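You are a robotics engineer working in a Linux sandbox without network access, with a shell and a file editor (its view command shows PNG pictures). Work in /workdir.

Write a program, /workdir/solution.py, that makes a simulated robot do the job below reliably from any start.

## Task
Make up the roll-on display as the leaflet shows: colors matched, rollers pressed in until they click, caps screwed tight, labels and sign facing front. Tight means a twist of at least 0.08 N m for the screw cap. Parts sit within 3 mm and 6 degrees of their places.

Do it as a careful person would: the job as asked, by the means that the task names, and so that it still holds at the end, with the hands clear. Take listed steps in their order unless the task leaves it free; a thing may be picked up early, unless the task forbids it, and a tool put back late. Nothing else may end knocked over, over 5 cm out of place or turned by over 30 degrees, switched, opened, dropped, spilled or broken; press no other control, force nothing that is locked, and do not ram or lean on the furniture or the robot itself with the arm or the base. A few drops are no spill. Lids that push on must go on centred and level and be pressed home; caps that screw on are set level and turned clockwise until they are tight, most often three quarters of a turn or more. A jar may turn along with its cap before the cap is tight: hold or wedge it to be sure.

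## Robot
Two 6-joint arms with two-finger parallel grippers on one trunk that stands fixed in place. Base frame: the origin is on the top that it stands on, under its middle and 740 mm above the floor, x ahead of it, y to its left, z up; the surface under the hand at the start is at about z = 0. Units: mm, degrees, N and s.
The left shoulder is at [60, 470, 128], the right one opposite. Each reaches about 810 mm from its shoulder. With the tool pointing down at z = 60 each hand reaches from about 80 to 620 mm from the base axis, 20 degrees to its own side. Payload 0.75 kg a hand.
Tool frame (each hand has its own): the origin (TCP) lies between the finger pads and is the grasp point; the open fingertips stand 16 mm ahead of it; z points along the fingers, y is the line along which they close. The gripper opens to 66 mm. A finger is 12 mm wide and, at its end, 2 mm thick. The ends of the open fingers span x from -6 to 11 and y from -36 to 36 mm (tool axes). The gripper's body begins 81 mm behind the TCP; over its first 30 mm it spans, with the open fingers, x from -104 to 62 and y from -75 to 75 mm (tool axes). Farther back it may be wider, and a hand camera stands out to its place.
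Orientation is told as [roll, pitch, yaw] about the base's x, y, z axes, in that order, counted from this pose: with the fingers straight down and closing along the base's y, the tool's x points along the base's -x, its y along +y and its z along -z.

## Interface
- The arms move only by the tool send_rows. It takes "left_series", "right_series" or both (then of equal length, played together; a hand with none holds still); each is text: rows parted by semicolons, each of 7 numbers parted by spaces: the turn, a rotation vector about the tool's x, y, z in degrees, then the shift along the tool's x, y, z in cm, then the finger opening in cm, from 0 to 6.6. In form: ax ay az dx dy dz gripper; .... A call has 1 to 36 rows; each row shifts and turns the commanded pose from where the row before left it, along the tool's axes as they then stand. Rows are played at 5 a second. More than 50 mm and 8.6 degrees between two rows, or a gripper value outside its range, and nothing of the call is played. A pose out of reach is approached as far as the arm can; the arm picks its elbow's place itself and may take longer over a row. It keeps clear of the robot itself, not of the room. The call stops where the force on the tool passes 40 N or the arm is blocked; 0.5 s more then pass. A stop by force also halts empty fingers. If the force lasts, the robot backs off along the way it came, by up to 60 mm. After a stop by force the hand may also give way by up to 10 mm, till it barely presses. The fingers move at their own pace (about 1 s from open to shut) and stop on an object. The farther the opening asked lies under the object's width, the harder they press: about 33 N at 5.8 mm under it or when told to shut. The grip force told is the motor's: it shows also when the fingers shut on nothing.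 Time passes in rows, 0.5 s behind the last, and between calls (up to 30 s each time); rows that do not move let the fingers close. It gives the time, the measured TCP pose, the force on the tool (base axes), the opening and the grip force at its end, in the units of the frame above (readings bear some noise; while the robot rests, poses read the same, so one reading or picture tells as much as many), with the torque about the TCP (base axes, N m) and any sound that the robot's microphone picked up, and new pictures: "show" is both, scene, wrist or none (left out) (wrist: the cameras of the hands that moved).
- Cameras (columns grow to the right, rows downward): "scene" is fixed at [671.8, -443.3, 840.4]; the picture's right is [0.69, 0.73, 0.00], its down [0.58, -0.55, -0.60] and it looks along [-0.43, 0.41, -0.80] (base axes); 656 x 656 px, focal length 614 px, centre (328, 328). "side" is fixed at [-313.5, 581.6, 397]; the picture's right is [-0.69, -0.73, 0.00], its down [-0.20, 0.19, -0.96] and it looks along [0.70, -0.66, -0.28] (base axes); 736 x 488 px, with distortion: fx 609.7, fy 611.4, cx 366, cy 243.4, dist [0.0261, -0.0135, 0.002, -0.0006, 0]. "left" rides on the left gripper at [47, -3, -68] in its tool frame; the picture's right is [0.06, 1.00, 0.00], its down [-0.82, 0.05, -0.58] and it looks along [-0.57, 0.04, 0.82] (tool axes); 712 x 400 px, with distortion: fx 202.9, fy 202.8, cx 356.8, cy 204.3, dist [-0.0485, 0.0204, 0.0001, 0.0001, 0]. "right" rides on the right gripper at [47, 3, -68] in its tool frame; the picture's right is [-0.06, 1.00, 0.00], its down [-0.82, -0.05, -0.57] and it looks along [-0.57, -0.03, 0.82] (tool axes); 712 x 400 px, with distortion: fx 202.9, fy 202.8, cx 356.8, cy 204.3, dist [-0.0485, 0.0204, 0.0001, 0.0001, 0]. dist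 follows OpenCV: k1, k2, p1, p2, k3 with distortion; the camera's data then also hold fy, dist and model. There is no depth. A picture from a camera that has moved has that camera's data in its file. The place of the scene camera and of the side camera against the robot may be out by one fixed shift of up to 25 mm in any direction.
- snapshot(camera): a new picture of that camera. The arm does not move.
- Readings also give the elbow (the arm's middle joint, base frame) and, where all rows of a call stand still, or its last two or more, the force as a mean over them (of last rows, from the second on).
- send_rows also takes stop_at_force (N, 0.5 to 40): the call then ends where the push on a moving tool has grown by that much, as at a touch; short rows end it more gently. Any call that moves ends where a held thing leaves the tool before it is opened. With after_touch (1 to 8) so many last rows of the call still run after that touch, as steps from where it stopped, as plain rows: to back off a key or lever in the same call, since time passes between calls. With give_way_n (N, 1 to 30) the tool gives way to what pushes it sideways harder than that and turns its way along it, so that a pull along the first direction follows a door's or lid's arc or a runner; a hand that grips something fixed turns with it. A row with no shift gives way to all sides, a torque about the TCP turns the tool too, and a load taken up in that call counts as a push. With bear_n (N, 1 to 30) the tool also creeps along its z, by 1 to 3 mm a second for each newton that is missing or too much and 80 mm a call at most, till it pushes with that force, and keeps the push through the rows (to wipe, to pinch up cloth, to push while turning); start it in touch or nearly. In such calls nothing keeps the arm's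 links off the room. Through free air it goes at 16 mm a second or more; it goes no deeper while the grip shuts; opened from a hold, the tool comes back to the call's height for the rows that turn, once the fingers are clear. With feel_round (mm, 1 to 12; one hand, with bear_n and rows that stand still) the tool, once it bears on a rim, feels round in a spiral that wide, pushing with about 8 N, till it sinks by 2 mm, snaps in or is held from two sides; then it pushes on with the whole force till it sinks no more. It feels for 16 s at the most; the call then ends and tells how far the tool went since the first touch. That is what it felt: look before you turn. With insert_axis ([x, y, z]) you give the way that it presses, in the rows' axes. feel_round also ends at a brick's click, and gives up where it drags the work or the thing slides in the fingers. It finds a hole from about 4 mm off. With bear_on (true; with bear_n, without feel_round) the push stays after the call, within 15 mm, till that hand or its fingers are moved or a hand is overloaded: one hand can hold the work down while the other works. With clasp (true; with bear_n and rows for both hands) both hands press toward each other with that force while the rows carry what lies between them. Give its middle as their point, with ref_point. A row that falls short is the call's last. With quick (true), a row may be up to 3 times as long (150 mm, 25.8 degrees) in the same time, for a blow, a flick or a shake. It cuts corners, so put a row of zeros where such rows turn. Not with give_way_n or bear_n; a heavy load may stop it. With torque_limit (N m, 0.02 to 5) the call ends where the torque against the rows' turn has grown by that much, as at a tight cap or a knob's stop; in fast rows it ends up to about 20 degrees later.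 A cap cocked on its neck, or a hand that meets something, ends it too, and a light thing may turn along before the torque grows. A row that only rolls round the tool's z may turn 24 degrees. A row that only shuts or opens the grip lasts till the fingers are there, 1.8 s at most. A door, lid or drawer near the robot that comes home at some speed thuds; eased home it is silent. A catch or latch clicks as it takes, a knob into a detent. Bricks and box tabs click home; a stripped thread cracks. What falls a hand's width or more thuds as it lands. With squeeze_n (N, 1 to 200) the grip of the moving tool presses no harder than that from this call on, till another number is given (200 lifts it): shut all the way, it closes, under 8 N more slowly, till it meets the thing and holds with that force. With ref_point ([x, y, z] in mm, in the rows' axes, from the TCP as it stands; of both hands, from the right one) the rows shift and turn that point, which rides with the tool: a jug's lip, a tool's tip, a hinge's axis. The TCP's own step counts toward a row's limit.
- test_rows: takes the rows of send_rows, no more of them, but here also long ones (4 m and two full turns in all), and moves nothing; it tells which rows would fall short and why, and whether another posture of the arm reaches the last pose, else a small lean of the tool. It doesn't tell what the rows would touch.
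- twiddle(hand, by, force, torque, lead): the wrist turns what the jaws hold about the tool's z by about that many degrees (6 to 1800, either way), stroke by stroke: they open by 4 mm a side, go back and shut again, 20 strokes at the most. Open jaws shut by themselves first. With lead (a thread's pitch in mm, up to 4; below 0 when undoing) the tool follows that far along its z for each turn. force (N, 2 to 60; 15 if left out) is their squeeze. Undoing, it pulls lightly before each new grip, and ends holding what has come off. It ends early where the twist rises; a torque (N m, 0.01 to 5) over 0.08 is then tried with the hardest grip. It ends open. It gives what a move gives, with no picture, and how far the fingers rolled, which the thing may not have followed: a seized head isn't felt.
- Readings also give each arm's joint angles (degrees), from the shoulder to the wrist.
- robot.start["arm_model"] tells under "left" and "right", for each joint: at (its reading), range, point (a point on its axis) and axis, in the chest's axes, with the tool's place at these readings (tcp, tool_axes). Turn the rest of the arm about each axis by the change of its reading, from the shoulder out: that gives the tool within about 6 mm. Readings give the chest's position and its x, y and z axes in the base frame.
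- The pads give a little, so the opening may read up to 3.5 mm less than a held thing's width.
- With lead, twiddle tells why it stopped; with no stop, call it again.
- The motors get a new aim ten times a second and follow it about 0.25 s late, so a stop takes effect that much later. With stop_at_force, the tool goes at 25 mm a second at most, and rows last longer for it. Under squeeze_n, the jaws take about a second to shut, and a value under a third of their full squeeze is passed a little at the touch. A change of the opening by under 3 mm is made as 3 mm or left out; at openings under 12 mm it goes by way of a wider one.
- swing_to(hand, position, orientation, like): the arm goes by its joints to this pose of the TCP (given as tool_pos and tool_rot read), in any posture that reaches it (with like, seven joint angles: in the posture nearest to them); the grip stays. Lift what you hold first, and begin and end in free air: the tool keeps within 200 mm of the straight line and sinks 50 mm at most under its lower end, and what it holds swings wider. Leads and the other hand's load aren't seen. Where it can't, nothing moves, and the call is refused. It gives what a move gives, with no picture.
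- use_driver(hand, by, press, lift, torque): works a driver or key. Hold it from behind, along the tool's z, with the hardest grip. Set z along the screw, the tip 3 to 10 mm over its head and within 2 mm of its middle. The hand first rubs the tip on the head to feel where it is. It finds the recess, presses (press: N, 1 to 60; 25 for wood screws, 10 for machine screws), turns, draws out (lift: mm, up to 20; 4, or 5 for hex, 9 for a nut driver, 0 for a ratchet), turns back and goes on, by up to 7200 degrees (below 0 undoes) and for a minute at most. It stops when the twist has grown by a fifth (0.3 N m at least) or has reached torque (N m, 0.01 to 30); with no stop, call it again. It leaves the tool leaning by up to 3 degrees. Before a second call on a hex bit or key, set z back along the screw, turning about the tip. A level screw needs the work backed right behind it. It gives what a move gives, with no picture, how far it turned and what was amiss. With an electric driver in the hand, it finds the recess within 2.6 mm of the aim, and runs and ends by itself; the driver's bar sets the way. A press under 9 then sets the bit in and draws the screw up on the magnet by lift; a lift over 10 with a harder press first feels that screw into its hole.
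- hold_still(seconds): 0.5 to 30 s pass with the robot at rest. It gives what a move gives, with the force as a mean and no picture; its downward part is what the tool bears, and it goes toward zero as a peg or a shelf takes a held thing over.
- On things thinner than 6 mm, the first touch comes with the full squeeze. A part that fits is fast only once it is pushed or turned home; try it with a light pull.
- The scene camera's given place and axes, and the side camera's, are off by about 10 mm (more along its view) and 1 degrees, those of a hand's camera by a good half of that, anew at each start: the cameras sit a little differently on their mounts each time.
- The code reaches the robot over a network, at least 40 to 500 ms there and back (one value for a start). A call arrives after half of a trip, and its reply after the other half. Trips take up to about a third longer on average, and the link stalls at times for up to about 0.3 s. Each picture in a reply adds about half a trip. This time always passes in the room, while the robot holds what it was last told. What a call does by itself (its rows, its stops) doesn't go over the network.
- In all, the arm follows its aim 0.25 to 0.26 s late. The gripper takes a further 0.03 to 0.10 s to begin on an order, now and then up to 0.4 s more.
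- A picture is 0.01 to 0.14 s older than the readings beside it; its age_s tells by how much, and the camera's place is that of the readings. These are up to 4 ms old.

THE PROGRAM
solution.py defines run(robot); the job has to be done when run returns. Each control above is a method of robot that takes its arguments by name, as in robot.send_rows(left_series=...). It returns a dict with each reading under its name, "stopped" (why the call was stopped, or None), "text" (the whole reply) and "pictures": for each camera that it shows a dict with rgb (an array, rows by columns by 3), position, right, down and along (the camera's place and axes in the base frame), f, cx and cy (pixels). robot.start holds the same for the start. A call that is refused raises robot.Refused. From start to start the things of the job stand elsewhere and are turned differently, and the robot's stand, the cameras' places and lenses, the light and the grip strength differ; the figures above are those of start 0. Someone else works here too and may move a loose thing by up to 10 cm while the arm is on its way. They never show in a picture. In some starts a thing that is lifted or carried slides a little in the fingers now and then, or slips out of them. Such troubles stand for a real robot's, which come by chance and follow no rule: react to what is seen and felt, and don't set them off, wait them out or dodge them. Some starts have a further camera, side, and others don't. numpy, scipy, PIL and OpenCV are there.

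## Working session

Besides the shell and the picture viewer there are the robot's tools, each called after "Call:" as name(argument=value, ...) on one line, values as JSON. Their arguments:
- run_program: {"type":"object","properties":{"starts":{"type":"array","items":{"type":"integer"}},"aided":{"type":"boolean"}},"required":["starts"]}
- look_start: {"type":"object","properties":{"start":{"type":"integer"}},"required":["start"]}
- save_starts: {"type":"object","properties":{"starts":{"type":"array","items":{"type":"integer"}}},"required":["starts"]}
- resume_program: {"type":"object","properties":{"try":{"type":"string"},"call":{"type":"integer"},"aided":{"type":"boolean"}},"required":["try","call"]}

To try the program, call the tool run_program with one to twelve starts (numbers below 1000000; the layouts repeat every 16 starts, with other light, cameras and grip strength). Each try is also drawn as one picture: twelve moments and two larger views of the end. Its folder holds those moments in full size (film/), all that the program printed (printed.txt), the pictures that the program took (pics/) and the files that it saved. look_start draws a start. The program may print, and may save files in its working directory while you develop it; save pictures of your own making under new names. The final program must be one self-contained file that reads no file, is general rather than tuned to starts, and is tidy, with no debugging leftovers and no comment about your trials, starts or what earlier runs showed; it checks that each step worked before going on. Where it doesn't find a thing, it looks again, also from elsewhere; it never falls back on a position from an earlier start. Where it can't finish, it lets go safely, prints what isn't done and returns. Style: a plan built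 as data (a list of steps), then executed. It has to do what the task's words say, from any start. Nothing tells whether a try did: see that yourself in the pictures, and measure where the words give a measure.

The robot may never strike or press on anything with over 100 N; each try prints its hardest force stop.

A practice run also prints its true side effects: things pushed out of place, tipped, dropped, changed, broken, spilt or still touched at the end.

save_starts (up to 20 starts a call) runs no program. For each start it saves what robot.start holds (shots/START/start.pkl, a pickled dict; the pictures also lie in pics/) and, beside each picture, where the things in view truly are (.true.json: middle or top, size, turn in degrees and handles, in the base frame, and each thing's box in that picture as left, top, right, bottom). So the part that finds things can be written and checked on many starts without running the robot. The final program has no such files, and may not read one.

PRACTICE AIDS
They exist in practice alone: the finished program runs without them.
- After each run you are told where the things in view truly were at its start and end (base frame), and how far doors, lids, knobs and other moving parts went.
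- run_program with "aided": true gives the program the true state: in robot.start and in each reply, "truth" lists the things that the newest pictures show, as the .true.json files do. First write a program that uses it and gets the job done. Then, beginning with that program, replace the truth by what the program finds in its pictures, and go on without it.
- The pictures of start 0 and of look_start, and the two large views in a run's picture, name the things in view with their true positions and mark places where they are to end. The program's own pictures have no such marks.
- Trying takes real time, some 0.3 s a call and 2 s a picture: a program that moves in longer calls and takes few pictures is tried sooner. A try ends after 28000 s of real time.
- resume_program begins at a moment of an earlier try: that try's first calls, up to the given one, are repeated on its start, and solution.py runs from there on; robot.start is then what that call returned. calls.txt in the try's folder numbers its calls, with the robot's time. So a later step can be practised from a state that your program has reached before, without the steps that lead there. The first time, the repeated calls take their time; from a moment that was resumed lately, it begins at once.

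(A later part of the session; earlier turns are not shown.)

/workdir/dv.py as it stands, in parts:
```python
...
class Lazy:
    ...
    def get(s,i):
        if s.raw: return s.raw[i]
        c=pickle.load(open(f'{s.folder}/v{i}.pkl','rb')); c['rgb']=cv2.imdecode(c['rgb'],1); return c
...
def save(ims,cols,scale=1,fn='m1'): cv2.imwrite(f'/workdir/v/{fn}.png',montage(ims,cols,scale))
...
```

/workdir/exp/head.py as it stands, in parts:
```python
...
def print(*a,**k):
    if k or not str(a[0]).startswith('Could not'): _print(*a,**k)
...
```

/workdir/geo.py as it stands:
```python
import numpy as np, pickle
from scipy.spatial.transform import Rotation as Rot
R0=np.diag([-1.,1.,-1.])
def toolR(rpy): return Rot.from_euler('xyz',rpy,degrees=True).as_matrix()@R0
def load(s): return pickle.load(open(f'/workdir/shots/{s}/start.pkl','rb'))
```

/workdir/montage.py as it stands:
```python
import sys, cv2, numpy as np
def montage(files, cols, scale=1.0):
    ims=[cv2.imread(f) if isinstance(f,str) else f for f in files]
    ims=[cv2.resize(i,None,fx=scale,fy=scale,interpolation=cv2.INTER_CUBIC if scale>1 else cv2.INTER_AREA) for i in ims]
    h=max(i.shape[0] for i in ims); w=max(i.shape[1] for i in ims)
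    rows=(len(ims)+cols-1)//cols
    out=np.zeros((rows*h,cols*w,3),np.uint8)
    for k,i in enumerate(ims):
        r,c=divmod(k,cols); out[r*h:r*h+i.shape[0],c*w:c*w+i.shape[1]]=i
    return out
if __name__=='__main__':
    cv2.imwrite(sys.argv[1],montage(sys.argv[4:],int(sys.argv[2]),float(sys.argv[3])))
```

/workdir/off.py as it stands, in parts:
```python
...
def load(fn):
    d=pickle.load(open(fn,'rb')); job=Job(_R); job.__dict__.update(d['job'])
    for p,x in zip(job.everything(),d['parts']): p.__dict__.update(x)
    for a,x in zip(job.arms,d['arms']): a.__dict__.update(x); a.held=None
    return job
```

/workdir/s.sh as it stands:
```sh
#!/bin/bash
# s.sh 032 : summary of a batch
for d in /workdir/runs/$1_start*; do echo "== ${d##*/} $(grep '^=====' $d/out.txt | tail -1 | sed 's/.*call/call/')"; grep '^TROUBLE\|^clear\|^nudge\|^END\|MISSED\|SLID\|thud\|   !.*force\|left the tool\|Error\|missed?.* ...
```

```bash
cd /workdir && sed -n 291,521p src/70_handling.py
```

```text
        """Measure how the part lies in the fingers now; it may have slid or turned."""
        part, T, pads = arm.held, arm.tool @ arm.grasp, arm.tool @ PADS
        if arm.opening < arm.width / 3:
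            raise Trouble(f'the {part.name} slipped out of the fingers')
        seen = T if part.kind == 'sign' else self.fit_in_hand(view, part, T, pads)
        change = log6(inv(pads) @ seen @ inv(T) @ pads) #D
        note('  in hand', change[:3] / DEG, change[3:], arm.opening) #D
        arm.grasp = inv(arm.tool) @ seen
        if abs(arm.opening - arm.width + 1) > 4:
            raise Trouble(f'the {part.name} slid in the fingers')

    @staticmethod
    def fit_in_hand(view, part, T, pads):
        """A held part's pose: near T, or wherever it has slid or turned to between the pads."""
        def measure(view, now, reach):
            return joined(measure_outline(view, kind, color, now, reach),
                          *[measure_silhouette(view, SHAPES[kind], now, min(reach, 3))] * (kind in SEATS))

        def score(now):
            return max(overlap(shown, kind, color, now)[0] for shown in views)

        kind, color, half = part.kind, part.color, SHAPES[part.kind].height / 2
        views = [view, view.shaded(pads[:3, 3], color)] if kind in SEATS else [view]
        eye = apply(inv(pads), view.eye)
        seen = fit_pose([view], measure, T, pads @ spin(Y, np.arctan(eye[0] / eye[2])), IN_HAND)[0]
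        note('  held', [round(overlap(shown, kind, color, seen)[0], 2) for shown in views], len(measure(view, seen, 1)[0])) #D
        if score(seen) > .72 and norm(seen[:3, 3] - T[:3, 3]) < 2.5:
            return seen
        options = [(score(seen) + .02, seen)]
        for turn in np.arange(-60, 61, 15) * DEG:
            moves = [pads @ exp6(np.array([0, turn, 0, x * half, 0, z * half])) @ inv(pads) @ T
                     for x in np.linspace(-.8, .8, 9) for z in np.linspace(-.4, 1.1, 11)]
            seen, count = fit_pose([view], measure, max(moves, key=score), pads, SLIPPED, (8, 4, 2, 1, 1))
            if count >= 12 and clearance(np.r_[pads[:3, 3], 0][None], part.blocks(seen)) < 3:
                options.append((score(seen) - .25 * angle_between(seen[:3, 2], T[:3, 2]), seen))
        best, seen = max(options, key=lambda option: option[0])
        note('  SLID', round(best, 2)) #D
        if best < .45:
            raise Trouble(f'the {part.name} is not seen in the fingers')
        return seen

    # ------------------------------------------------------------------------ placing

    @staticmethod
    def reach(arm, T, near=None):
        q = arm.ik(T, None if near is None or np.isnan(near).any() else near)
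        if np.isnan(q).any():
            raise NoWay(f'the {arm.name} arm cannot reach the place')
        return q

    def carry(self, arm, target, height):
        """Bring the held part over its target, and look how it lies in the fingers."""
        tool = target @ inv(arm.grasp)
        self.travel(arm, self.reach(arm, arm.leaned(shift(z=height) @ tool, 12), arm.ik(tool)))
        view = self.look(arm)
        self.check_grasp(arm, view)
        return view

    @staticmethod
    def steer(arm, target, across=.7, along=1.5):
        """Bring the held part to a pose, minding its foot."""
        arm.settle(target @ inv(arm.grasp), across, along, arm.grasp[:3, 3])

    def withdraw(self, arm, part, width):
        """Open the fingers a little and lift the hand off."""
        tool = arm.tool
        arm.fingers(max(self.widest_opening(arm, part, tool, width), arm.opening + 6))
        arm.move(arm.leaned(shift(z=20) @ tool, 12), 8)
        arm.move(arm.leaned(shift(z=HOVER) @ tool, 12), 12)

    def let_go(self, arm, T):
        part, arm.held = arm.held, None
        part.pose = T
        self.withdraw(arm, part, arm.width)

    @staticmethod
    def touch_down(arm, target, above, below):
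        """Lower the held part in small steps till it rests on something; gives its height over the target."""
        start = arm.force[2]
        for height in np.arange(above, -below - .1, -2.5):
            arm.move(shift(z=height) @ target @ inv(arm.grasp), 6)
            reached = (arm.tool @ arm.grasp)[2, 3] - target[2, 3]
            note('  touch', height, (arm.tool @ arm.grasp)[:3, 3] - target[:3, 3], arm.force) #D
            if reached - height > 3 or arm.force[2] - start > 9:
                arm.follow([arm.q])
                break
        return reached

    def set_down(self, arm, target, above=3):
        """Lower the held part on to a level place, from some height on gently, and let go."""
        self.steer(arm, shift(z=above + 6) @ target, 2.5, 2.5)
        self.touch_down(arm, target, above, 7)
        self.let_go(arm, target)

    def relay(self, part, leg):
        self.pick(part, leg)
        self.carry(leg.arm, leg.target, HOVER)
        self.set_down(leg.arm, leg.target)

    def nudge(self, part):
        """Roll or slide a lying part away from what it lies against, with the closed fingertips."""
        shape, things, options = SHAPES[part.kind], self.obstacles(without=[part]), []
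        bite, lift, tilt, roll, flip = (grid.ravel() for grid in np.meshgrid(
            (-2, 1.5, 5), (0, shape.radius / 2), np.arange(-60, 61, 15) * DEG, np.arange(0, 31, 10) * DEG, (1, -1)))
        for heading in np.arange(24) * 15 * DEG:
            way = rot(Z * heading) @ X
            room = clearance(carried(pose(place=np.outer((0, NUDGE / 2, NUDGE), way)) @ part.pose, part.balls()), things[1:])
            if room[1] < room[0] or room[2] < room[0] + 8:
                continue
            along = np.clip(abs(way @ part.pose[:3, 2]), .01, .99)
            back = min(shape.radius / np.sqrt(1 - along ** 2), shape.height / 2 / along)
            tools = (pose(place=part.middle - np.outer(back + 2.3 - bite, way) + np.outer(lift, Z))
                     @ spin(np.cross(Z, way), roll) @ spin(Z, heading + flip * np.pi / 2) @ spin(-Y, tilt)
                     @ pose(FINGERS_DOWN) @ shift(-PAD_X, 0, -FINGERTIP))
            for arm in self.arms:
                q = arm.ik(tools)
                q = np.stack([q] + [arm.ik(pose(place=step) @ tools, q) for step in (Z * 14, Z * HOVER, way * NUDGE)], 1)
                good = np.flatnonzero(~np.isnan(q).any((1, 2)))
                gaps = arm_clearance(arm, q[good], 0, things).min(1)
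                costs = (posture_cost(q[good]).max(1) + (bite / 3 + lift / 3 + 3 * roll + tilt ** 2)[good] + 3 * along
                         + np.where(gaps < .3, np.inf, 6 / (np.maximum(gaps, 0) + 1)) - min(room[2], 30) / 5)
                options += [(cost, arm, T, way) for cost, T in zip(costs, tools[good]) if np.isfinite(cost)]
        if not options or not is_lying(part.pose):
            raise NoWay(f'the {part.name} cannot be taken where it lies')
        cost, arm, T, way = min(options, key=lambda option: option[0])
        note('nudge', part.name, arm.name, round(cost, 1), way, T[:3, 2], T[:3, 3]) #D
        grip = inv(part.pose) @ T
        moved = pose(place=way * NUDGE) @ self.close_in(arm, part, part.pose, grip, 0)
        arm.move(arm.leaned(moved @ grip, 6), 4)
        arm.move(arm.leaned(shift(z=HOVER) @ moved @ grip, 12), 12)
        part.pose, part.views = moved, []

    def unblock(self, part, goal):
        """Make room to take a part: move a loose neighbor away, or else nudge the part itself."""
        near = sorted((other for other in self.lying_about() if other is not part and other.kind in SHAPES
                       and not other.seated and not self.on_bottle(other) and norm(other.middle - part.middle) < 170),
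                      key=lambda other: norm(other.middle - part.middle))
        for other, gone in [(other, [other]) for other in near] + [(other, near) for other in near]:
            with contextlib.suppress(NoWay):
                self.plan_transfer(part, goal, without=gone)
                self.examine(other)
                return self.relay(other, self.plan_transfer(other, None, away_from=part.middle)[0])
        if part.kind == 'sign':
            raise NoWay('the sign cannot be taken where it stands')
        self.nudge(part)

    def move_aside(self, part):
        for _ in range(4):
            self.examine(part)
            try:
                leg = self.plan_transfer(part, None)[0]
            except NoWay:
                self.unblock(part, None)
                continue
            return self.relay(part, leg)
        raise Trouble(f'the {part.name} could not be moved aside')

    def fetch(self, part, goal, liking=0.0):
        """Take a part so that it can be set at the goal, by way of a free spot if need be."""
        for _ in range(6):
            wanted = goal if self.examine(part) else None
            try:
                leg, direct = self.plan_transfer(part, wanted, liking)
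            except NoWay:
                self.unblock(part, wanted)
                continue
            if direct:
                self.pick(part, leg)
                return leg
            self.relay(part, leg)
        raise Trouble(f'the {part.name} could not be brought near its place')

    # ------------------------------------------------------------------------ after a trouble

    def put_aside(self, arm):
        """Set down whatever an arm holds, in the grip as it is, on a free spot."""
        part = arm.held
        try:
            self.check_grasp(arm, self.look(arm))
        except Trouble:
            self.note_losses()
        if arm.held:
            part.pose, things, options = arm.tool @ arm.grasp, self.obstacles(arm), []
            rests = [arm.source] + [resting(part.kind, *spot[:2], heading * DEG, lying)
                                    for spot in (self.free_spots(part, things) if part.kind in SHAPES else ())
                                    for heading in range(0, 360, 30) for lying in (False, True)]
            for rest in rests:
                targets = rest @ SPINS[::{'bottle': 6, 'sign': 24}.get(part.kind, 1)]
                tools = targets @ inv(arm.grasp)
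                q = np.stack([arm.ik(shift(z=height) @ tools) for height in (1.5, HOVER)], 1)
                for k in np.flatnonzero(~np.isnan(q).any((1, 2)) & (tools[:, 2, 2] < .2) & (np.abs(tools[:, 2, 1]) < .3)):
                    if arm_clearance(arm, q[k], arm.opening + 7, things).min() > 0:
                        unsteady = is_lying(rest) != (part.kind == 'plug')
                        options.append((posture_cost(q[k, 0]) + norm(rest[:3, 3] - part.middle) / 100 + 6 * unsteady, targets[k]))
            if not options:
                raise Trouble(f'there is no place to put the {part.name} down')
            target = min(options, key=lambda option: option[0])[1]
            self.travel(arm, self.reach(arm, arm.leaned(shift(z=self.lift_for(part, target)) @ target @ inv(arm.grasp), 12)))
            self.set_down(arm, target, 20)

    def note_losses(self):
        for arm in self.arms:
            part = arm.held
            if part and arm.opening < arm.width / 3:
                part.pose, part.missed, arm.held = arm.tool @ arm.grasp, True, None

    def free_hand(self, arm):
        """Raise a hand well above the table, and set down what it holds."""
        if not arm.held and arm.opening > 3 and arm.grip < arm.opening - 1:
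            arm.fingers(min(arm.opening + 8, OPEN))
        low = (arm.tool @ arm.grasp if arm.held else arm.tool)[2, 3]
        wanted = 45 + (self.ground(arm.tool[:3, 3]) if arm.held else 60)
        if self.calibrated and (np.abs(apply(inv(self.rack), arm.tool[:3, 3])[:2]) < (30, 190)).all():
            wanted = max(wanted, 115 if arm.held else 140)
        if low < wanted:
            arm.move(arm.leaned(shift(z=wanted - low) @ arm.tool, 12), 10)
        if arm.held:
            self.put_aside(arm)

    def recover(self):
        """After a trouble: both hands empty and well above the table."""
        for arm in self.arms:
            for _ in range(3):
                try:
                    arm.call('hold_still', seconds=.5)
                    self.note_losses()
                    self.free_hand(arm)
                    break
                except Trouble as trouble:
                    print(f'Could not free the {arm.name} hand at this try: {trouble}')
                    note('TROUBLE in recovery', trouble) #D
```

```bash
cd /workdir && cat src/80_job.py; cat exp/head.py dv.py
```

```text
# ---------------------------------------------------------------------------- the job

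SLOT_FLOOR = 8.0
SIGN_WAYS = np.array([(-1, .3, .75), (0, 1, .8)])  # from the front, and along the slot
PRESS_FORCES = (24, 30)
TWIST_SQUEEZE, TIGHT = 24, .2  # N, and the N m to which a cap is twisted
TWIST_GRIP = tool_pose((0, 0, SHAPES['cap'].height + FINGERTIP - 17))


class Job(Handling):
    """The steps of the job. Each one checks its result, and may be tried again after a Trouble."""

    def pocket(self, color, rack=None):
        return (self.rack if rack is None else rack) @ shift(0, POCKET_Y[color], POCKET_FLOOR)

    @staticmethod
    def hide_load(view, arm):
        for T, half, _ in arm.held.blocks(arm.tool @ arm.grasp):
            view.hide(apply(T, np.array(list(itertools.product((1, -1), repeat=3))) * (half + .5)))

    def rack_in(self, view, point):
        """The rack's pose as a view shows it near a point."""
        seen, count = fit_pose([view], lambda view, T, reach: measure_rack(view, inv(T) @ view.camera, reach + 1),
                               self.rack, pose(place=point), IN_RACK * [1, 1, .6, .8, .8, .7], (4, 2, 1))
        note('  rack', count, apply(seen @ inv(self.rack), point) - point) #D
        return seen if count > 18 else self.rack

    def neck_offset(self, views, color):
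        """How far off its known place some views show the neck of a bottle."""
        def measure(view, T, reach):
            points, *pixels = measure_outline(view, 'head', color, T @ shift(z=SEATS['plug']), reach)
            return joined(measure_outline(view, 'bottle', color, T, reach),
                          measure_silhouette(view, PLUGGED_NECK if plugged else NECK, T, reach),
                          *[(points + Z * SEATS['plug'], *pixels)] * plugged)

        T, plugged = self.parts['bottle', color].pose, self.parts['plug', color].seated
        seen, count = fit_pose(views, measure, T, T @ shift(z=76), IN_RACK * [1, 1, 1, .4, .4, .7], (4, 2, 1.2, 1))
        note('  neck', count, apply(seen, Z * 76) - apply(T, Z * 76)) #D
        return (apply(seen, Z * 76) - apply(T, Z * 76)) * (count > 15)

    def sink(self, arm, target, rim, inside, lead_in):
        """Lower the held part past a rim till it is inside (heights over the target); gives its aim.

        Where it rests on the rim, it is lifted and tried a little aside, first along the line of sight.
        """
        ahead = unit((target[:3, 3] - (target @ inv(arm.grasp) @ arm.mount)[:3, 3]) * [1, 1, 0])
        for along, across in ((0, 0), (1, 0), (-1, 0), (0, 1), (0, -1), (2, 0), (-2, 0)):
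            aim = pose(place=lead_in * (along * ahead + across * np.cross(Z, ahead))) @ target
            self.steer(arm, shift(z=rim + 4) @ aim)
            for height in np.linspace(rim, inside - 3.5, int((rim - inside) / 4) + 3):
                arm.move(shift(z=height) @ aim @ inv(arm.grasp), 6)
                reached = (arm.tool @ arm.grasp)[2, 3] - target[2, 3]
                note('  sink', round(height, 1), (arm.tool @ arm.grasp)[:3, 3] - target[:3, 3], arm.force) #D
                if reached - height > 5:
                    break
            if reached < inside:
                return aim
            note('  MISSED the hole', arm.held.name) #D
            rim = min(rim, max(reached + 2, 9))
            arm.move(shift(z=max(rim, reached) + 7) @ aim @ inv(arm.grasp), 6)
            self.check_grasp(arm, self.look(arm))
            if arm.held is self.sign:
                self.watch_held_sign(arm)
        raise Trouble(f'the {arm.held.name} does not go into its place')

    def clear_away(self, kind, color):
        """Move a part to a free spot if it lies on the rack, or would be hard to take beside the full rack."""
        part = self.parts[kind, color]
        if part.pose is None:
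            self.locate(part)
        things = self.fixtures() + [block(self.pocket(other), (-15, -15, 0), (15, 15, 94), 3) for other in range(6)]
        cost = min((self.hold_costs(arm, part, part.pose, things).min(1) + GRIPS[kind].costs).min() for arm in self.arms)
        note('clear?', part.name, round(cost, 1)) if cost > 5 else 0 #D
        if self.ground(part.middle) in (POCKET_FLOOR, RACK_TOP) or cost > 7:
            self.move_aside(part)

    # ------------------------------------------------------------------------ bottles

    def stand_bottle(self, color):
        bottle, rim = self.parts['bottle', color], RACK_TOP - POCKET_FLOOR
        for other in self.lying_about():
            if other is not bottle and not other.seated and norm((other.middle - self.pocket(color)[:3, 3])[:2]) < 36:
                self.move_aside(other)
        arm = self.fetch(bottle, self.pocket(color)).arm
        self.carry(arm, self.pocket(color), rim + 32)
        self.steer(arm, shift(z=rim + 14) @ self.pocket(color), 3, 4)
        view = self.look(arm)
        self.check_grasp(arm, view)
        self.hide_load(view, arm)
        target = self.pocket(color, self.rack_in(view, self.pocket(color)[:3, 3] + Z * rim))
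        self.sink(arm, target, rim, rim - 4, 2.0)
        arm.move(shift(z=5) @ target @ inv(arm.grasp), 8)
        self.touch_down(arm, target, 0, 7)
        self.let_go(arm, self.pocket(color))
        self.check_bottle(color)

    def check_bottle(self, color):
        """See from the front that a bottle stands in its pocket and shows its logo."""
        bottle, front = self.parts['bottle', color], self.rack[:3, :3] @ unit(np.array([-1, 0, .9]))
        view = self.look_at(bottle.middle + Z * 10, lambda d: 6 * angle_between(d, front), [bottle])
        seen = self.refit(view, bottle, bottle.pose, IN_RACK * [2, 2, 6, 1, 1, 2], bottle.pose)
        off = None if seen is None else log6(inv(self.pocket(color, self.rack_in(view, bottle.middle))) @ seen)
        note('check bottle', None if off is None else (off[:3] / DEG, off[3:], logo_shares([(view, seen)], color))) #D
        if off is None or norm(off[3:]) > 6 or norm(off[:3]) > 6 * DEG:
            bottle.missed = True
            raise Trouble(f'the {bottle.name} does not stand in its pocket')
        if not logo_shares([(view, seen)], color)[0] > .3:
            bottle.views = [view]
            raise Trouble(f'the {bottle.name} does not face front')
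        bottle.seated = True

    # ------------------------------------------------------------------------ plugs and caps

    def put_on(self, part, liking, rim, inside, lead_in):
        """Set a plug or a cap loosely on its bottle, whose neck is seen from two places on the way."""
        def first_clear(places):
            for place in places:
                q = arm.ik(pose(place=place) @ tool, arm.ik(tool))
                if not np.isnan(q).any() and arm_clearance(arm, q, arm.opening, self.obstacles(arm)) > 6:
                    break
            return pose(place=place) @ target

        leg = self.fetch(part, self.seat(part), liking)
        arm, target, tool = leg.arm, leg.target, leg.target @ leg.grip
        eye = ((tool @ arm.mount)[:3, 3] - target[:3, 3]) * [1, 1, 0]
        aside = max(62 - norm(eye), 0)
        side = np.cross(Z, unit(eye)) * 45 * (norm(eye) > 75)
        views = [self.carry(arm, first_clear([side + Z * HOVER, Z * HOVER - side, Z * HOVER]), 0)]
        self.hide_load(views[0], arm)
        self.steer(arm, shift(z=HOVER) @ target, 6, 6)
        self.steer(arm, first_clear([unit(eye) * aside + Z * (rim + 7 + aside / 2), Z * (rim + 7)]), 2.5, 2.5)
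        views.append(self.look(arm))
        self.check_grasp(arm, views[1])
        self.hide_load(views[1], arm)
        target = pose(place=self.neck_offset(views, part.color)) @ target
        aim = self.sink(arm, target, rim, inside, lead_in)
        height = self.touch_down(arm, aim, inside - 4, 3)
        note('put on', part.name, round(height, 1)) #D
        self.let_go(arm, self.seat(part) @ shift(z=4 if part.kind == 'cap' else 2))

    def seat_gap(self, part):
        """How far above its seat a plug or a cap is seen from the front; NaN if it isn't seen there."""
        stack = [self.parts[kind, part.color] for kind in SHAPES]
        bottle, front = stack[0], self.rack[:3, :3] @ np.array([-1, 0, .5])
        view = self.look_at(apply(bottle.pose, Z * 65), lambda d: 6 * angle_between(d, front), stack)
        base = self.refit(view, bottle, bottle.pose, IN_RACK * [5, 5, 6, 1, 1, 2])
        if base is not None:
            seat = base @ shift(z=SEATS[part.kind])
            seen = self.refit(view, part, seat @ shift(z=1.5), np.array([DEG, DEG, .1 * DEG, .2, .2, 3]), seat)
            note('gap', part.name, None if seen is None else log6(inv(seat) @ seen) / ([DEG] * 3 + [1] * 3), 'bottle', log6(inv(self.pocket(part.color)) @ base) / ([DEG] * 3 + [1] * 3), 'elev', round(90 - angle_between(view.eye - seat[:3, 3], Z) / DEG)) #D
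            if seen is not None:
                return apply(inv(seat), seen[:3, 3])[2]
        part.missed = True
        return np.nan

    def fit_plug(self, color):
        """Set a roller plug in its bottle's neck, take it again from above, and press till it clicks."""
        plug, grips = self.parts['plug', color], GRIPS['plug']
        if plug.missed or not self.on_bottle(plug):
            self.put_on(plug, np.where(grips.tilts < 0, 1.5, 0), 9, 4.4, 1.8)
        things, steep = self.obstacles(without=[plug]), np.where(grips.depths == 4, np.abs(grips.tilts), 90)[:, None]
        costs = [self.hold_costs(arm, plug, plug.pose, things) + np.where(steep > 30, np.inf, steep / 5) for arm in self.arms]
        leg = min((self.best_leg(arm, plug, plug.pose, cost, plug.pose, cost) for arm, cost in zip(self.arms, costs)),
                  key=lambda leg: leg.cost)
        if not np.isfinite(leg.cost):
            raise Trouble(f'the {plug.name} cannot be pressed from above')
        arm, width = leg.arm, grips.widths[leg.number]
        plug.failed_at.append(leg.source @ leg.grip)
        self.close_in(arm, plug, leg.source, leg.grip, width)
        arm.fingers(0)
        top, clicked = arm.tool[2, 3], False
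        for force in PRESS_FORCES * int(abs(arm.opening - width + 1) < 3.5):
            arm.send(np.zeros((14, 6)), bear_n=force, insert_axis=(-arm.tool[2, :3]).tolist())
            note('press', grips.tilts[leg.number], force, round(arm.tool[2, 3] - top, 1), arm.force, arm.heard) #D
            arm.aim, clicked = None, 'snap' in arm.heard or 'click' in arm.heard
            if clicked:
                break
        arm.follow([arm.q])
        self.withdraw(arm, plug, width)
        gap = self.seat_gap(plug)
        if not gap < (2.5 if clicked else .7):
            raise Trouble(f'the {plug.name} did not click home')
        plug.pose, plug.seated = self.seat(plug), True

    def twisting_arm(self, cap):
        """The arm that can roll its hand right round a cap with the least lean."""
        def cost(arm):
            T = arm.leaned(cap.pose @ TWIST_GRIP, 6)
            q = joint_angles(arm.shoulder, T) - arm.offsets + np.outer(np.arange(24) * 15 * DEG, np.arange(6) == 5)
            if np.isnan(q).any() or arm_clearance(arm, q, 38, self.obstacles(without=[cap])).min() < 0:
                return np.inf
            return angle_between(T[:3, 2], -Z) + norm(cap.middle - arm.shoulder) / 1e5

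        arm = min(self.arms, key=cost)
        if not np.isfinite(cost(arm)):
            raise Trouble(f'the {cap.name} cannot be turned from above')
        return arm

    def twist(self, arm):
        """Turn what the fingers hold clockwise as far as the wrist goes; tells if it came tight."""
        def roll(degrees, count, **options):
            arm.send(np.tile(np.r_[0, 0, degrees * DEG, 0, 0, 0], (count, 1)), **options)
            arm.aim = None
            return arm.torque @ -arm.tool[:3, 2]

        while arm.q[5] < 135 * DEG:
            torque = roll(8, min(int((150 - arm.q[5] / DEG) / 8), 36), bear_n=4, torque_limit=.15)
            note('twist', round(arm.q[5] / DEG), round(torque, 2), round(arm.tool[2, 3], 1), arm.opening, arm.force) #D
            if abs(arm.opening - 26) > 3.5:
                raise Trouble('the cap is not between the fingers')
            if arm.reply['stopped']:
                torques = [0.0]
                while len(torques) < 9 and max(torques) < TIGHT:
                    torques.append(roll(2.2, 1))
                note('  tighten', np.round(np.array(torques) * 100)) #D
                if max(torques) >= TIGHT or sorted(torques)[-3] > .7 * TIGHT:
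                    return True
        return False

    def screw_cap(self, color):
        """Set a cap on its bottle, take it again from above, and screw it tight."""
        cap = self.parts['cap', color]
        if cap.missed or not self.on_bottle(cap):
            self.put_on(cap, np.abs(GRIPS['cap'].tilts) / 60, 30, 8, 1.8)
        arm, tight = self.twisting_arm(cap), False
        q = joint_angles(arm.shoulder, arm.leaned(cap.pose @ TWIST_GRIP, 6)) - arm.offsets
        grip = TWIST_GRIP @ spin(Z, -155 * DEG - q[5])
        start = arm.leaned(self.close_in(arm, cap, cap.pose, grip, 27, 32) @ grip, 6)
        for _ in range(4):
            arm.fingers(0, TWIST_SQUEEZE)
            tight = self.twist(arm)
            if tight:
                break
            arm.fingers(39)
            arm.follow([np.r_[arm.q[:5], -155 * DEG]])
            arm.settle(start, 1.2, 2.5, PADS[:3, 3], 3)
        self.withdraw(arm, cap, 27)
        gap = self.seat_gap(cap)
        if not (tight and gap < 3):
            raise Trouble(f'the {cap.name} did not come tight')
        cap.pose, cap.seated = self.seat(cap), True

    # ------------------------------------------------------------------------ the sign

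    def watch_sign(self, observer, guesses):
        """The sign's pose against the rack, as an arm sees it near one of some guesses."""
        def count(T):
            return sum(len(measure_sign(view, T, 1)[0]) for view in views)

        views = []
        for way in SIGN_WAYS * [1, observer.side, 1]:
            view = self.look_at(apply(guesses[0], Z * 50), lambda d: 8 * angle_between(d, self.rack[:3, :3] @ way),
                                [self.sign], [observer], (170, 200, 240))
            view.camera = self.rack @ inv(self.rack_in(view, apply(self.rack, (SLOT_X, 0, RACK_TOP)))) @ view.camera
            view.eye = view.camera[:3, 3]
            views.append(view)
        options = [fit_sign(views, T, SIGN_AT_REST * [5, .5, .4, .3, .6, 3], T @ shift(z=70)) for T in guesses]
        seen = max(options, key=lambda T: count(T) * (1 + .1 * (T is options[0])))
        note('watch sign', [count(T) for T in options], log6(inv(guesses[0]) @ seen) / ([DEG] * 3 + [1] * 3), round(logo_contrast(views, seen), 2)); tr(self, 'sign', seen) #D
        if count(seen) < 50 or logo_contrast(views, seen) < .25:
            raise Trouble('the sign is not seen at the slot')
        return seen

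    def watch_held_sign(self, arm):
        """Measure with the other hand's camera how the sign hangs in the fingers."""
        T = arm.tool @ arm.grasp
        pads = pose(T[:3, :3], (arm.tool @ PADS)[:3, 3])
        guesses = [pads @ spin(X, turn * DEG) @ shift(z=-slide) @ inv(pads) @ T
                   for slide in (0, 6, 12) for turn in (0, -5, 5, -10, 10)]
        arm.grasp = inv(arm.tool) @ self.watch_sign(self.arms[arm is self.arms[0]], guesses)

    def stand_sign(self):
        """Stand the sign in the rack's slot, and see that it stays upright."""
        goal, rim = self.rack @ shift(SLOT_X, 0, SLOT_FLOOR), RACK_TOP - SLOT_FLOOR
        arm = self.fetch(self.sign, goal).arm
        self.carry(arm, goal, HOVER + 6)
        self.steer(arm, shift(z=rim + 14) @ goal, 1.5, 2)
        self.watch_held_sign(arm)
        self.sink(arm, goal, rim, rim - 6, 1.2)
        self.touch_down(arm, goal, rim - 9, 12)
        self.let_go(arm, goal)
        self.park(arm)
        self.sign.pose = self.watch_sign(self.arms[arm is self.arms[0]],
                                         [goal @ spin(Y, lean * DEG) for lean in (0, -3.5, 3.5, -7, 7)])
        off = np.abs(apply(inv(goal) @ self.sign.pose, Z * 100) - Z * 100)
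        note('sign off', off) #D
        if (off > (3.2, 6, 4)).any():
            raise Trouble('the sign does not stand upright in its slot')
        self.sign.seated = True

    def finish(self):
        """Leave both hands empty, open and clear of the display."""
        self.recover()
        for arm in self.arms:
            with contextlib.suppress(Trouble):
                self.park(arm)
                arm.fingers(OPEN)


# ---------------------------------------------------------------------------- the plan

Step = collections.namedtuple('Step', 'stage text action arguments needs')
TRIES = 6


def make_plan():
    """The leaflet's steps in their order; each names the steps that it builds on."""
    survey = Step('survey', 'find the rack and the parts', Job.set_up, (), ())
    clearing = [Step('clearing', f'move the {name} {kind} out of the way', Job.clear_away, (kind, color), (survey,))
                for kind in SHAPES for color, name in enumerate(COLORS)]
    bottles = [Step('bottles', f'stand the {name} bottle in its pocket', Job.stand_bottle, (color,), (survey,))
               for color, name in enumerate(COLORS)]
    plugs = [Step('plugs', f'press in the {name} roller', Job.fit_plug, (color,), (bottles[color],))
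             for color, name in enumerate(COLORS)]
    caps = [Step('caps', f'screw on the {name} cap', Job.screw_cap, (color,), (plugs[color],))
            for color, name in enumerate(COLORS)]
    sign = Step('sign', 'stand the sign in its slot', Job.stand_sign, (), (survey,))
    return [survey, *clearing, *bottles, *plugs, *caps, sign]


def attempt(job, step):
    """Carry out a step; whatever goes wrong, the hands are freed again. Tells whether it worked."""
    try:
        if job.calibrated:
            job.find_missed()
        step.action(job, *step.arguments)
        save_state(job, step.text) if step.stage != 'clearing' else 0 #D
        return True
    except Exception as trouble:
        print(f'Could not {step.text} at this try: {trouble}')
        note('TROUBLE', step.text, '|', trouble if isinstance(trouble, Trouble) else traceback.format_exc()) #D
        job.recover()
        return False


def run(robot):
    job, plan, done = Job(robot), make_plan(), set()
    job = Job(Count(robot)) #D
    for _, steps in itertools.groupby(plan, key=lambda step: step.stage):
        for step in list(steps) * TRIES:
            if step not in done and done.issuperset(step.needs) and attempt(job, step):
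                done.add(step)
    job.finish()
    undone = [step.text for step in plan if step not in done and step.stage != 'clearing']
    print('Not done: ' + '; '.join(undone) if undone else 'The display is made up.')
    note('END', undone); dump(job) #D
import sys, pickle, time, copy, traceback, os
np.set_printoptions(precision=1,suppress=True,linewidth=200)
OUT=open('out.txt','w'); LOG=open('log.txt','w'); T0=time.time()
def P(*a): print(*a,file=OUT,flush=True)
note=P
_print=print
def print(*a,**k):
    if k or not str(a[0]).startswith('Could not'): _print(*a,**k)
class Count:
    def __init__(s,robot,n=0): s.r=robot; s.start=robot.start; s.Refused=robot.Refused; s.n=n
    def __getattr__(s,name):
        def call(**k):
            s.n+=1; r=getattr(s.r,name)(**k)
            extra={x:r[x] for x in r if x not in s.start and x not in ('stopped','text','pictures','truth') and 'mean force' not in x and 'joints allow' not in x and 'stops so far' not in x and r[x]}
            s.last=r
            if 'click' in r['text'] or 'thud' in r['text']: P('   TEXT',[l for l in r['text'].splitlines() if 'click' in l or 'thud' in l])
            if extra or r['stopped']: P('   !',s.n,name,extra,r['stopped'])
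            h=k.get('hand') or ('left' if 'left_series' in k else 'right')
            print(s.n,name,h,r['time'],'rows',k.get(h+'_series','').count(';')+1,r[h+'_tool_pos'],r[h+'_tool_rot'],'F',r[h+'_force'],'o',r[h+'_opening'],r[h+'_finger_force'],file=LOG,flush=True)
            return r
        return call
def vdict(v): return dict(arm=v.arm.name,q=v.q,opening=v.opening,rgb=cv2.imencode('.png',v.rgb,[cv2.IMWRITE_PNG_COMPRESSION,1])[1],f=v.focal[0],fy=v.focal[1],cx=v.centre[0]+.5,cy=v.centre[1]+.5,dist=v.distortion,tag=getattr(v,'tag',None),held=getattr(v,'held',None))
VIEWS=[]; _look=Arm.look
def look2(a):
    v=_look(a); v.tag=a.robot.n; v.held=a.held and (a.held.kind,a.held.color,a.grasp); pickle.dump(vdict(v),open(f'v{len(VIEWS)}.pkl','wb')); VIEWS.append(0); P('   pic',len(VIEWS)-1,'call',a.robot.n); return v
Arm.look=look2
def dump(job):
    pickle.dump(dict(rack=job.rack,arms={a.name:(a.mount,a.offsets) for a in job.arms},views=None,extra={k:p.pose for k,p in job.parts.items()}),open('data.pkl','wb'))
def save_state(job,tag):
    d=dict(n=job.robot.n,job={k:v for k,v in job.__dict__.items() if k not in('robot','arms','parts','sign')},
      arms=[{k:v for k,v in a.__dict__.items() if k not in('robot','reply','held')}|dict(held=a.held and a.held.name) for a in job.arms],
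      parts=[{k:v for k,v in p.__dict__.items() if k!='views'} for p in job.everything()])
    pickle.dump(d,open(f'state_{job.robot.n}.pkl','wb')); P('=====',tag,'call',job.robot.n,'wall',round(time.time()-T0))
def load_state(robot,fn):
    d=pickle.load(open(fn,'rb')); job=Job(Count(robot,d['n'])); job.__dict__.update(d['job'])
    for p,x in zip(job.everything(),d['parts']): p.__dict__.update(x)
    for a,x in zip(job.arms,d['arms']):
        a.__dict__.update(x); a.held=next((p for p in job.everything() if p.name==x['held']),None); a.read(robot.start)
    return job
def near_truth(job,p,kind):
    t=job.robot.last.get('truth') or []
    t=t['things'] if isinstance(t,dict) else t
    t=[x for x in t if kind in x['name']]
    return min(t,key=lambda x:norm(np.subtract(x['centre'],p))) if t else None
def tr(job,kind,T):
    m=middle_of(kind,T) if kind in SHAPES else apply(T,Z*70); t=near_truth(job,m,kind)
    if t: P('   TRUE',kind,'est',m,'true',t['centre'],'tilt',t.get('tilt'),'yaw',t.get('yaw'))
import json,glob,pickle,os
from lib import *
from montage import montage
import geo
np.set_printoptions(precision=2,suppress=True,linewidth=200)
class _R: start=geo.load(0)
def mkarms(): return {n:Arm(_R,n) for n in('left','right')}
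def pics(run,cal=None):
    A=mkarms(); out=[]
    for f in sorted(glob.glob(f'/workdir/runs/{run}/pics/*.json'),key=lambda f:int(os.path.basename(f).split('_')[0])):
        n=f.split('_')[-1][:-5]
        if n not in A: continue
        c=json.load(open(f)); c['rgb']=cv2.imread(f[:-5]+'.png')[...,::-1]; a=A[n]
        u,_,v=np.linalg.svd(np.stack([c['right'],c['down'],c['along']],1))
        a.q=joint_angles(a.shoulder,pose(u@v,c['position'])@inv(a.nominal_mount))
        if cal: p=np.array(cal[n],float); a.mount=a.nominal_mount@exp6(np.r_[p[:3]*DEG,p[3:6]]); a.offsets=p[6:]*DEG
        v=View(a,c); v.tag=os.path.basename(f)[:-5]; out.append(v)
    return A,out
class Lazy:
    def __init__(s,A,raw,folder): s.A,s.raw,s.folder=A,raw,folder
    def get(s,i):
        if s.raw: return s.raw[i]
        c=pickle.load(open(f'{s.folder}/v{i}.pkl','rb')); c['rgb']=cv2.imdecode(c['rgb'],1); return c
    def __getitem__(s,i):
        if isinstance(i,slice): return [s[k] for k in range(i.start or 0,i.stop)]
        c=s.get(i); a=s.A[c['arm']]; a.q=c['q']; a.opening=c['opening']; v=View(a,c); v.tag=c['tag']; v.held=c.get('held'); return v
def data(fn):
    if '/' not in fn: fn=f'/workdir/runs/{fn}/data.pkl'
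    d=pickle.load(open(fn,'rb')); A=mkarms()
    for n,(m,o) in d['arms'].items(): A[n].mount,A[n].offsets=m,o
    return A,d['rack'],Lazy(A,d['views'],os.path.dirname(fn)),d['extra']
def ortho(v,z,x0,x1,y0,y1,k,F=np.eye(4),grid=50):
    xs=np.arange(x1,x0,-1/k); ys=np.arange(y1,y0,-1/k)
    P=apply(F,np.stack([*np.meshgrid(xs,ys,indexing='ij'),np.full((len(xs),len(ys)),z)],-1))
    im=np.ascontiguousarray(cv2.remap(v.rgb,v.project(P).astype(np.float32),None,cv2.INTER_CUBIC)[...,::-1])
    if grid:
        for x in np.arange(np.ceil(x0/grid)*grid,x1,grid):
            r=int(round((x1-x)*k)); im[min(r,len(im)-1),::4]=(255,255,0); cv2.putText(im,f'{x:g}',(0,r),0,.35,(0,255,255))
        for y in np.arange(np.ceil(y0/grid)*grid,y1,grid):
            c=int(round((y1-y)*k)); im[::4,min(c,im.shape[1]-1)]=(255,255,0); cv2.putText(im,f'{y:g}',(c,10),0,.35,(0,255,255))
    return im
def save(ims,cols,scale=1,fn='m1'): cv2.imwrite(f'/workdir/v/{fn}.png',montage(ims,cols,scale))
CAL0=dict(left=[-.36,0,.14,.36,-.98,-.07,-.19,-.01,.3,1.09,-.73,.92],right=[-.2,-.13,-.1,1.92,-1.16,3.45,-.15,-.1,.2,.9,-1.17,1.75])
DATA=['011_start9']+[f'012_start{s}' for s in (1,3,4,5,12,13,14)]
def truth(s):
    T={}
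    for f in glob.glob(f'/workdir/shots/{s%16}/pics/*.true.json')+glob.glob(f'/workdir/shots/{s%16+16}/pics/*.true.json'):
        for t in json.load(open(f))['things']: T[(t['name'],round(t['centre'][0]/8),round(t['centre'][1]/8))]=t
    out=[]
    for t in T.values():
        if not any(o['name']==t['name'] and norm(np.subtract(o['centre'],t['centre']))<10 for o in out): out.append(t)
    return out
def draw(v,kind,T,im,col=(0,255,0),k=1):
    pts=SHAPES[kind].outline(apply(inv(T),v.eye))[0] if kind in SHAPES else box_outline(SIGN_BOX,apply(inv(T),v.eye))[0]
    for p in v.project(apply(T,pts)): cv2.circle(im,tuple(np.int32((p+.5)*k-.5)),0 if k<2 else 1,col,-1)
def show(run,idx,cols=2,k=1,crop=None,parts=()):
    A,rack,V,extra=data(f'runs/{run}/data.pkl'); ims=[]
    for i in idx:
        v=V[i]; im=np.ascontiguousarray(cv2.resize(np.ascontiguousarray(v.rgb[...,::-1]),None,fx=k,fy=k,interpolation=cv2.INTER_CUBIC)); h=v.held
        if h: draw(v,h[0],v.tool@h[2],im,k=k)
        for p in parts: draw(v,p[0],extra[p],im,(255,255,0),k)
        if crop: im=im[int(crop[2]*k):int(crop[3]*k),int(crop[0]*k):int(crop[1]*k)].copy()
        cv2.putText(im,f'{i} c{v.tag} o{v.opening}',(3,14),0,.5,(0,255,255)); ims.append(im)
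    save(ims,cols); return A,rack,V,extra
def state(run,n=None):
    fs=sorted(glob.glob(f'/workdir/runs/{run}/state_*.pkl'),key=lambda f:int(f.split('_')[-1][:-4]))
    d=pickle.load(open(fs[n] if n is not None and n<len(fs) else fs[-1] if n is None else f'/workdir/runs/{run}/state_{n}.pkl','rb')); job=Job(_R); job.__dict__.update(d['job'])
    for p,x in zip(job.everything(),d['parts']): p.__dict__.update(x)
    for a,x in zip(job.arms,d['arms']): a.__dict__.update(x); a.held=None
    return job
```

```bash
cd /workdir && ./s.sh 032 160; cat t4.py t1.py
```

```text
== 032_start0 call 1267 wall 1353
1 clear? juniper plug inf
1 nudge juniper plug left 1.1 [0.7 0.7 0. ] [-0.2 -0.2 -0.9] [423.3 89.2 24.6]
4  SLID
1  ! 198 send_rows {'stopped in row 7 (left hand)': 'the held thing left the tool; the commanded pose is now the measured one'} stopped in row 7 (left hand): the 
1 TROUBLE stand the orange bottle in its pocket | the left arm was stopped: stopped in row 7 (left hand): the held thing left the tool; the commanded pose is now 
1  MISSED the hole juniper bottle
2  MISSED the hole juniper plug
3 TROUBLE screw on the mint cap | it is not clear which way the mint cap faces
1 TROUBLE screw on the mint cap | the right arm was stopped: stopped in row 6 (right hand): the arm was blocked (upper arm on something outside); the commanded po
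2 TROUBLE screw on the mint cap | the right arm was stopped: stopped in row 4 (right hand): the arm was blocked; the commanded pose is now the measured one
1 END ['screw on the mint cap']
== 032_start11 call 1500 wall 1571
6  SLID
2  MISSED the hole mint bottle
1 missed? lemon cap True
1 TROUBLE stand the juniper bottle in its pocket | something nearby has been moved
5 TROUBLE stand the juniper bottle in its pocket | the juniper bottle is not where it seemed to be
5 TROUBLE screw on the lemon cap | it is not clear which way the lemon cap faces
6 TROUBLE screw on the mint cap | it is not clear which way the mint cap faces
1 END ['stand the juniper bottle in its pocket', 'press in the juniper roller', 'screw on the mint cap', 'screw on the juniper cap']
== 032_start2 call 1259 wall 1179
3  SLID
1  MISSED the hole juniper bottle
1 TROUBLE press in the orange roller | the orange plug did not click home
1  MISSED the hole juniper plug
1  MISSED the hole orange cap
1 TROUBLE screw on the mint cap | it is not clear which way the mint cap faces
1  MISSED the hole sign
1 END []
== 032_start3 call 2004 wall 1940
1 clear? orange plug inf
1 TROUBLE stand the lemon bottle in its pocket | the lemon bottle has left its place
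4 TROUBLE stand the juniper bottle in its pocket | Traceback (most recent call last):
4 TypeError: tuple indices must be integers or slices, not numpy.bool
11  SLID
2 missed? juniper bottle True
1 TROUBLE stand the juniper bottle in its pocket | it is not clear which way the juniper bottle faces
1  MISSED the hole lavender plug
2 TROUBLE screw on the rose cap | the rose cap is not seen in the fingers
1 missed? orange cap True
1 TROUBLE screw on the orange cap | the orange cap has left its place
6 TROUBLE screw on the mint cap | it is not clear which way the mint cap faces
1 TROUBLE screw on the rose cap | the left arm cannot reach the place
1 TROUBLE screw on the rose cap | the rose cap has left its place
1 END ['screw on the mint cap']
== 032_start8 call 1330 wall 1468
17  SLID
1 missed? mint bottle True
1 TROUBLE stand the juniper bottle in its pocket | the juniper bottle has left its place
1 TROUBLE stand the juniper bottle in its pocket | no clear way for the right arm
1 TROUBLE press in the lemon roller | no clear way for the right arm
1 TROUBLE press in the lemon roller | the lemon plug is not seen in the fingers
5  MISSED the hole lemon plug
4  MISSED the hole sign
1 END []
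== 032_start9 call 1634 wall 1534
1 clear? rose plug inf
6 clear? orange plug inf
1 TROUBLE move the orange plug out of the way | the grip on the orange plug is not right
1 missed? orange plug True
5 TROUBLE move the orange plug out of the way | the orange plug cannot be taken where it lies
5  SLID
2 TROUBLE press in the rose roller | the rose plug is not where it seemed to be
5 TROUBLE press in the orange roller | the orange plug cannot be taken where it lies
2  MISSED the hole mint plug
1 nudge orange plug right 5.8 [ 0.7 -0.7 0. ] [-0.2 0.5 -0.8] [473.4 -3. 28.4]
1 TROUBLE press in the orange roller | the right arm cannot reach along its line
4 TROUBLE press in the rose roller | there is no place to look from
1 END ['press in the rose roller', 'press in the orange roller', 'screw on the rose cap', 'screw on the orange cap']
from dv import *
import lib
lib.note=lambda *a:None
R=[]
for s in (0,2,3,8,9,11):
    run=f'032_start{s}'; job=state(run,0); A,rack,V,extra=data(run); n=len(glob.glob(f'runs/{run}/v*.pkl'))
    caps=[p for p in job.parts.values() if p.kind=='cap' and p.pose is not None and is_lying(p.pose)]
    for i in range(n):
        c=V.get(i); a=A[c['arm']]; eye=(a.fk(c['q'])@a.mount)[:3,3]
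        near=[p for p in caps if norm(eye-p.middle)<240 and abs(unit(eye-p.middle)@p.pose[:3,2])>.4]
        if not near: continue
        v=V[i]
        for p in near:
            T,cnt=fit_part([v],'cap',p.color,p.pose,CLOSE_UP)
            if cnt<14 or overlap(v,'cap',p.color,T)[0]<.45 or norm(middle_of('cap',T)-p.middle)>9: continue
            end=int(apply(inv(T),v.eye)[2]>17)
            if end: T=turned_round('cap',T)
            e=unit(apply(inv(T),v.eye))
            if e[2]>-.35: continue
            disc=apply(T,np.vstack([Turned.ring(16)*r for r in (2,5,7.5)])); rim=apply(T,Turned.ring(24)*12)
            if (v.classes_of(disc)==HIDDEN).any(): continue
            up=unit(apply(inv(T),T[:3,3]+Z)*[1,1,0]); side=apply(T,[13.5*rot(Z*a)@up+Z*z for a in (-.5,0,.5) for z in (6,12,18,24)])
            val=lambda P:v.colors_at(v.project(P)).max(1)
            m=apply(T,Z*6); q=v.project(m[None])[0].astype(int); r=int(22*203/norm(v.eye-m)); im=cv2.copyMakeBorder(v.rgb[...,::-1],90,90,90,90,0)[q[1]+90-r:q[1]+90+r,q[0]+90-r:q[0]+90+r]
            R.append(dict(s=s,c=p.color,end=end,i=i,d=norm(v.eye-m),e=-e[2],disc=val(disc),rim=val(rim),side=val(side),im=cv2.resize(im,(80,80),interpolation=cv2.INTER_CUBIC)))
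pickle.dump(R,open('ends.pkl','wb')); print(len(R))
import collections
G=collections.defaultdict(list)
for r in R: G[r['s'],r['c'],r['end']].append(r)
ims=[]
for k in sorted(G):
    g=sorted(G[k],key=lambda r:r['d']/r['e'])[:5]
    print(k,' '.join(f"{np.percentile(r['disc'],25)/np.median(r['side']):.2f}/{np.percentile(r['disc'],25)/np.median(r['rim']):.2f}/{np.percentile(r['disc'],10)/np.percentile(r['disc'],90):.2f}" for r in g))
    im=g[0]['im'].copy(); cv2.putText(im,'%d %d %d'%k,(2,12),0,.4,(255,255,255)); ims.append(im)
save(ims,12)
from dv import *
import re
job=state('032_start0'); a=job.arms[1]
L=open('runs/032_start0/log.txt').read().split('\n')
for l in open('runs/032_start0/out.txt'):
    if l.startswith('   !') and 'blocked' in l:
        n=int(l.split()[1]); x=[np.array(eval(s)) for s in re.findall(r'\[.*?\]',L[n-1])]
        T=pose(Rotation.from_euler('xyz',x[1],degrees=True).as_matrix()@FINGERS_DOWN,x[0])
        q=joint_angles(a.shoulder,T); F=link_frames(a.shoulder,q); print(n,q/DEG,'elbow',F[2,:3,3],'bend',apply(F[1],Z*300),x[0],x[2],arm_clearance(a,q,66,job.fixtures()))
ims=[]
for run,i,m in (('032_start11',138,(197,-1,38)),('032_start11',141,(197,-1,38)),('032_start11',140,(197,-1,38)),('032_start9',168,(202,-63,14)),('032_start9',167,(202,-63,14)),('032_start9',33,(479,9,9)),('032_start9',34,(479,9,9)),('032_start9',35,(479,9,9))):
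    A,rack,V,extra=data(run); v=V[i]; m=np.array(m,float); p=v.project(m[None])[0].astype(int); r=int(55*203/norm(v.eye-m))
    im=np.ascontiguousarray(v.rgb[...,::-1]); mk=im.copy(); mk[v.classes=={197:5,202:1,479:2}[m[0]]]=(0,255,0)
    for a in (im,mk):
        c=cv2.resize(cv2.copyMakeBorder(a,200,200,200,200,0)[p[1]+200-r:p[1]+200+r,p[0]+200-r:p[0]+200+r],(190,190),interpolation=cv2.INTER_CUBIC); cv2.putText(c,f'{i} {norm(v.eye-m):.0f} {angle_between(v.eye-m,Z)/DEG:.0f}',(2,12),0,.4,(255,255,255)); ims.append(c)
save(ims,6)
```

```bash
cd /workdir && cat > t5.py <<'E'
from dv import *
import collections
R=pickle.load(open('ends.pkl','rb'))
G=collections.defaultdict(list)
for r in R: G[r['s'],r['c'],r['end']].append(r)
ims=[]
for k in sorted(G):
    g=sorted(G[k],key=lambda r:r['d']/r['e'])[:6]
    print(k,' '.join(f"{np.percentile(r['disc'],25)/np.median(r['rim']):.2f}({r['d']:.0f},{r['e']:.1f})" for r in g))
    im=cv2.resize(g[0]['im'],(110,110)); cv2.putText(im,'%d %d %d'%k,(2,12),0,.4,(255,255,255)); ims.append(im)
save(ims,10)
E
timeout 100 python3 t5.py
```

```text
(0, 4, 0) 0.83(128,0.5) 0.66(148,0.5) 0.64(206,0.6) 0.64(205,0.6) 0.49(208,0.6) 0.59(164,0.5)
(0, 4, 1) 0.26(207,0.6) 0.24(207,0.6) 0.27(211,0.6)
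(2, 4, 0) 0.76(208,0.6) 0.81(203,0.6) 0.82(207,0.6)
(2, 4, 1) 0.20(158,0.5) 0.13(203,0.7) 0.17(206,0.6) 0.24(208,0.4)
(3, 1, 0) 0.45(208,0.6)
(3, 2, 1) 0.42(209,0.7)
(3, 4, 0) 0.18(208,0.7) 0.14(207,0.7) 0.19(209,0.7) 0.15(208,0.7) 0.18(208,0.7) 0.17(209,0.7)
(3, 4, 1) 0.12(144,0.7) 0.14(159,0.6) 0.10(205,0.7) 0.06(203,0.7) 0.11(207,0.7) 0.18(163,0.5)
(9, 2, 0) 1.00(148,0.4) 0.88(166,0.4)
(9, 3, 0) 0.41(209,0.6)
(11, 1, 0) 0.96(206,0.6)
(11, 4, 0) 0.66(154,0.8) 0.63(155,0.8) 0.68(156,0.8) 0.67(155,0.8) 0.73(157,0.8) 0.69(157,0.8)
(11, 4, 1) 0.35(209,0.6) 0.33(208,0.6) 0.32(207,0.6) 0.31(208,0.6) 0.30(207,0.6) 0.31(208,0.6)
```

View /workdir/v/m1.png

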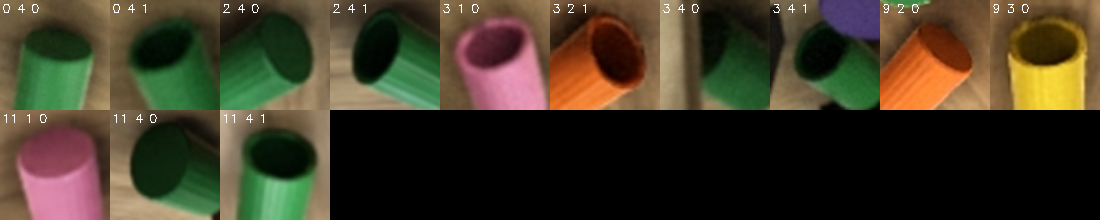

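```bash
cd /workdir && cat > t5.py <<'E'
from dv import *
ims=[]
for n in ('side','scene'):
    c=json.load(open(f'start0/pics/000_{n}.json')); im=cv2.imread(f'start0/pics/000_{n}.png')
    R=np.stack([c['right'],c['down'],c['along']],1)
    for p in [(-100,-544,375),(-160,-544,375),(-100,-600,375),(-100,-615,0),(300,-615,0),(-150,-470,0),(-150,0,0)]:
        l=(np.array(p)-c['position'])@R; u=l[:2]/l[2]*c['f']+(c['cx'],c['cy']); cv2.circle(im,tuple(np.int32(u)),3,(0,0,255),-1); cv2.putText(im,str(p),tuple(np.int32(u)),0,.35,(0,255,255))
    ims.append(cv2.copyMakeBorder(im,0,656-im.shape[0],0,0,0))
cv2.imwrite('v/m1.png',np.hstack(ims))
E
timeout 100 python3 t5.py; python3 - <<'E'
import json,glob,collections
c=collections.Counter()
for f in glob.glob('/workdir/shots/*/pics/*scene.true.json'):
    for t in json.load(open(f))['things']: c[t['name'],round(t.get('tilt',0)/10)*10]+=1
print(sorted(c.items()))
E
```

```text
[(('juniper oil bottle', 0), 36), (('lavender oil bottle', 0), 36), (('lemon oil bottle', 0), 36), (('mint oil bottle', 0), 36), (('orange oil bottle', 0), 36), (('roller plug', 0), 4), (('roller plug', 90), 176), (('rose oil bottle', 0), 36), (('screw cap', 0), 98), (('screw cap', 90), 46), (('wooden sign', 0), 36)]
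```

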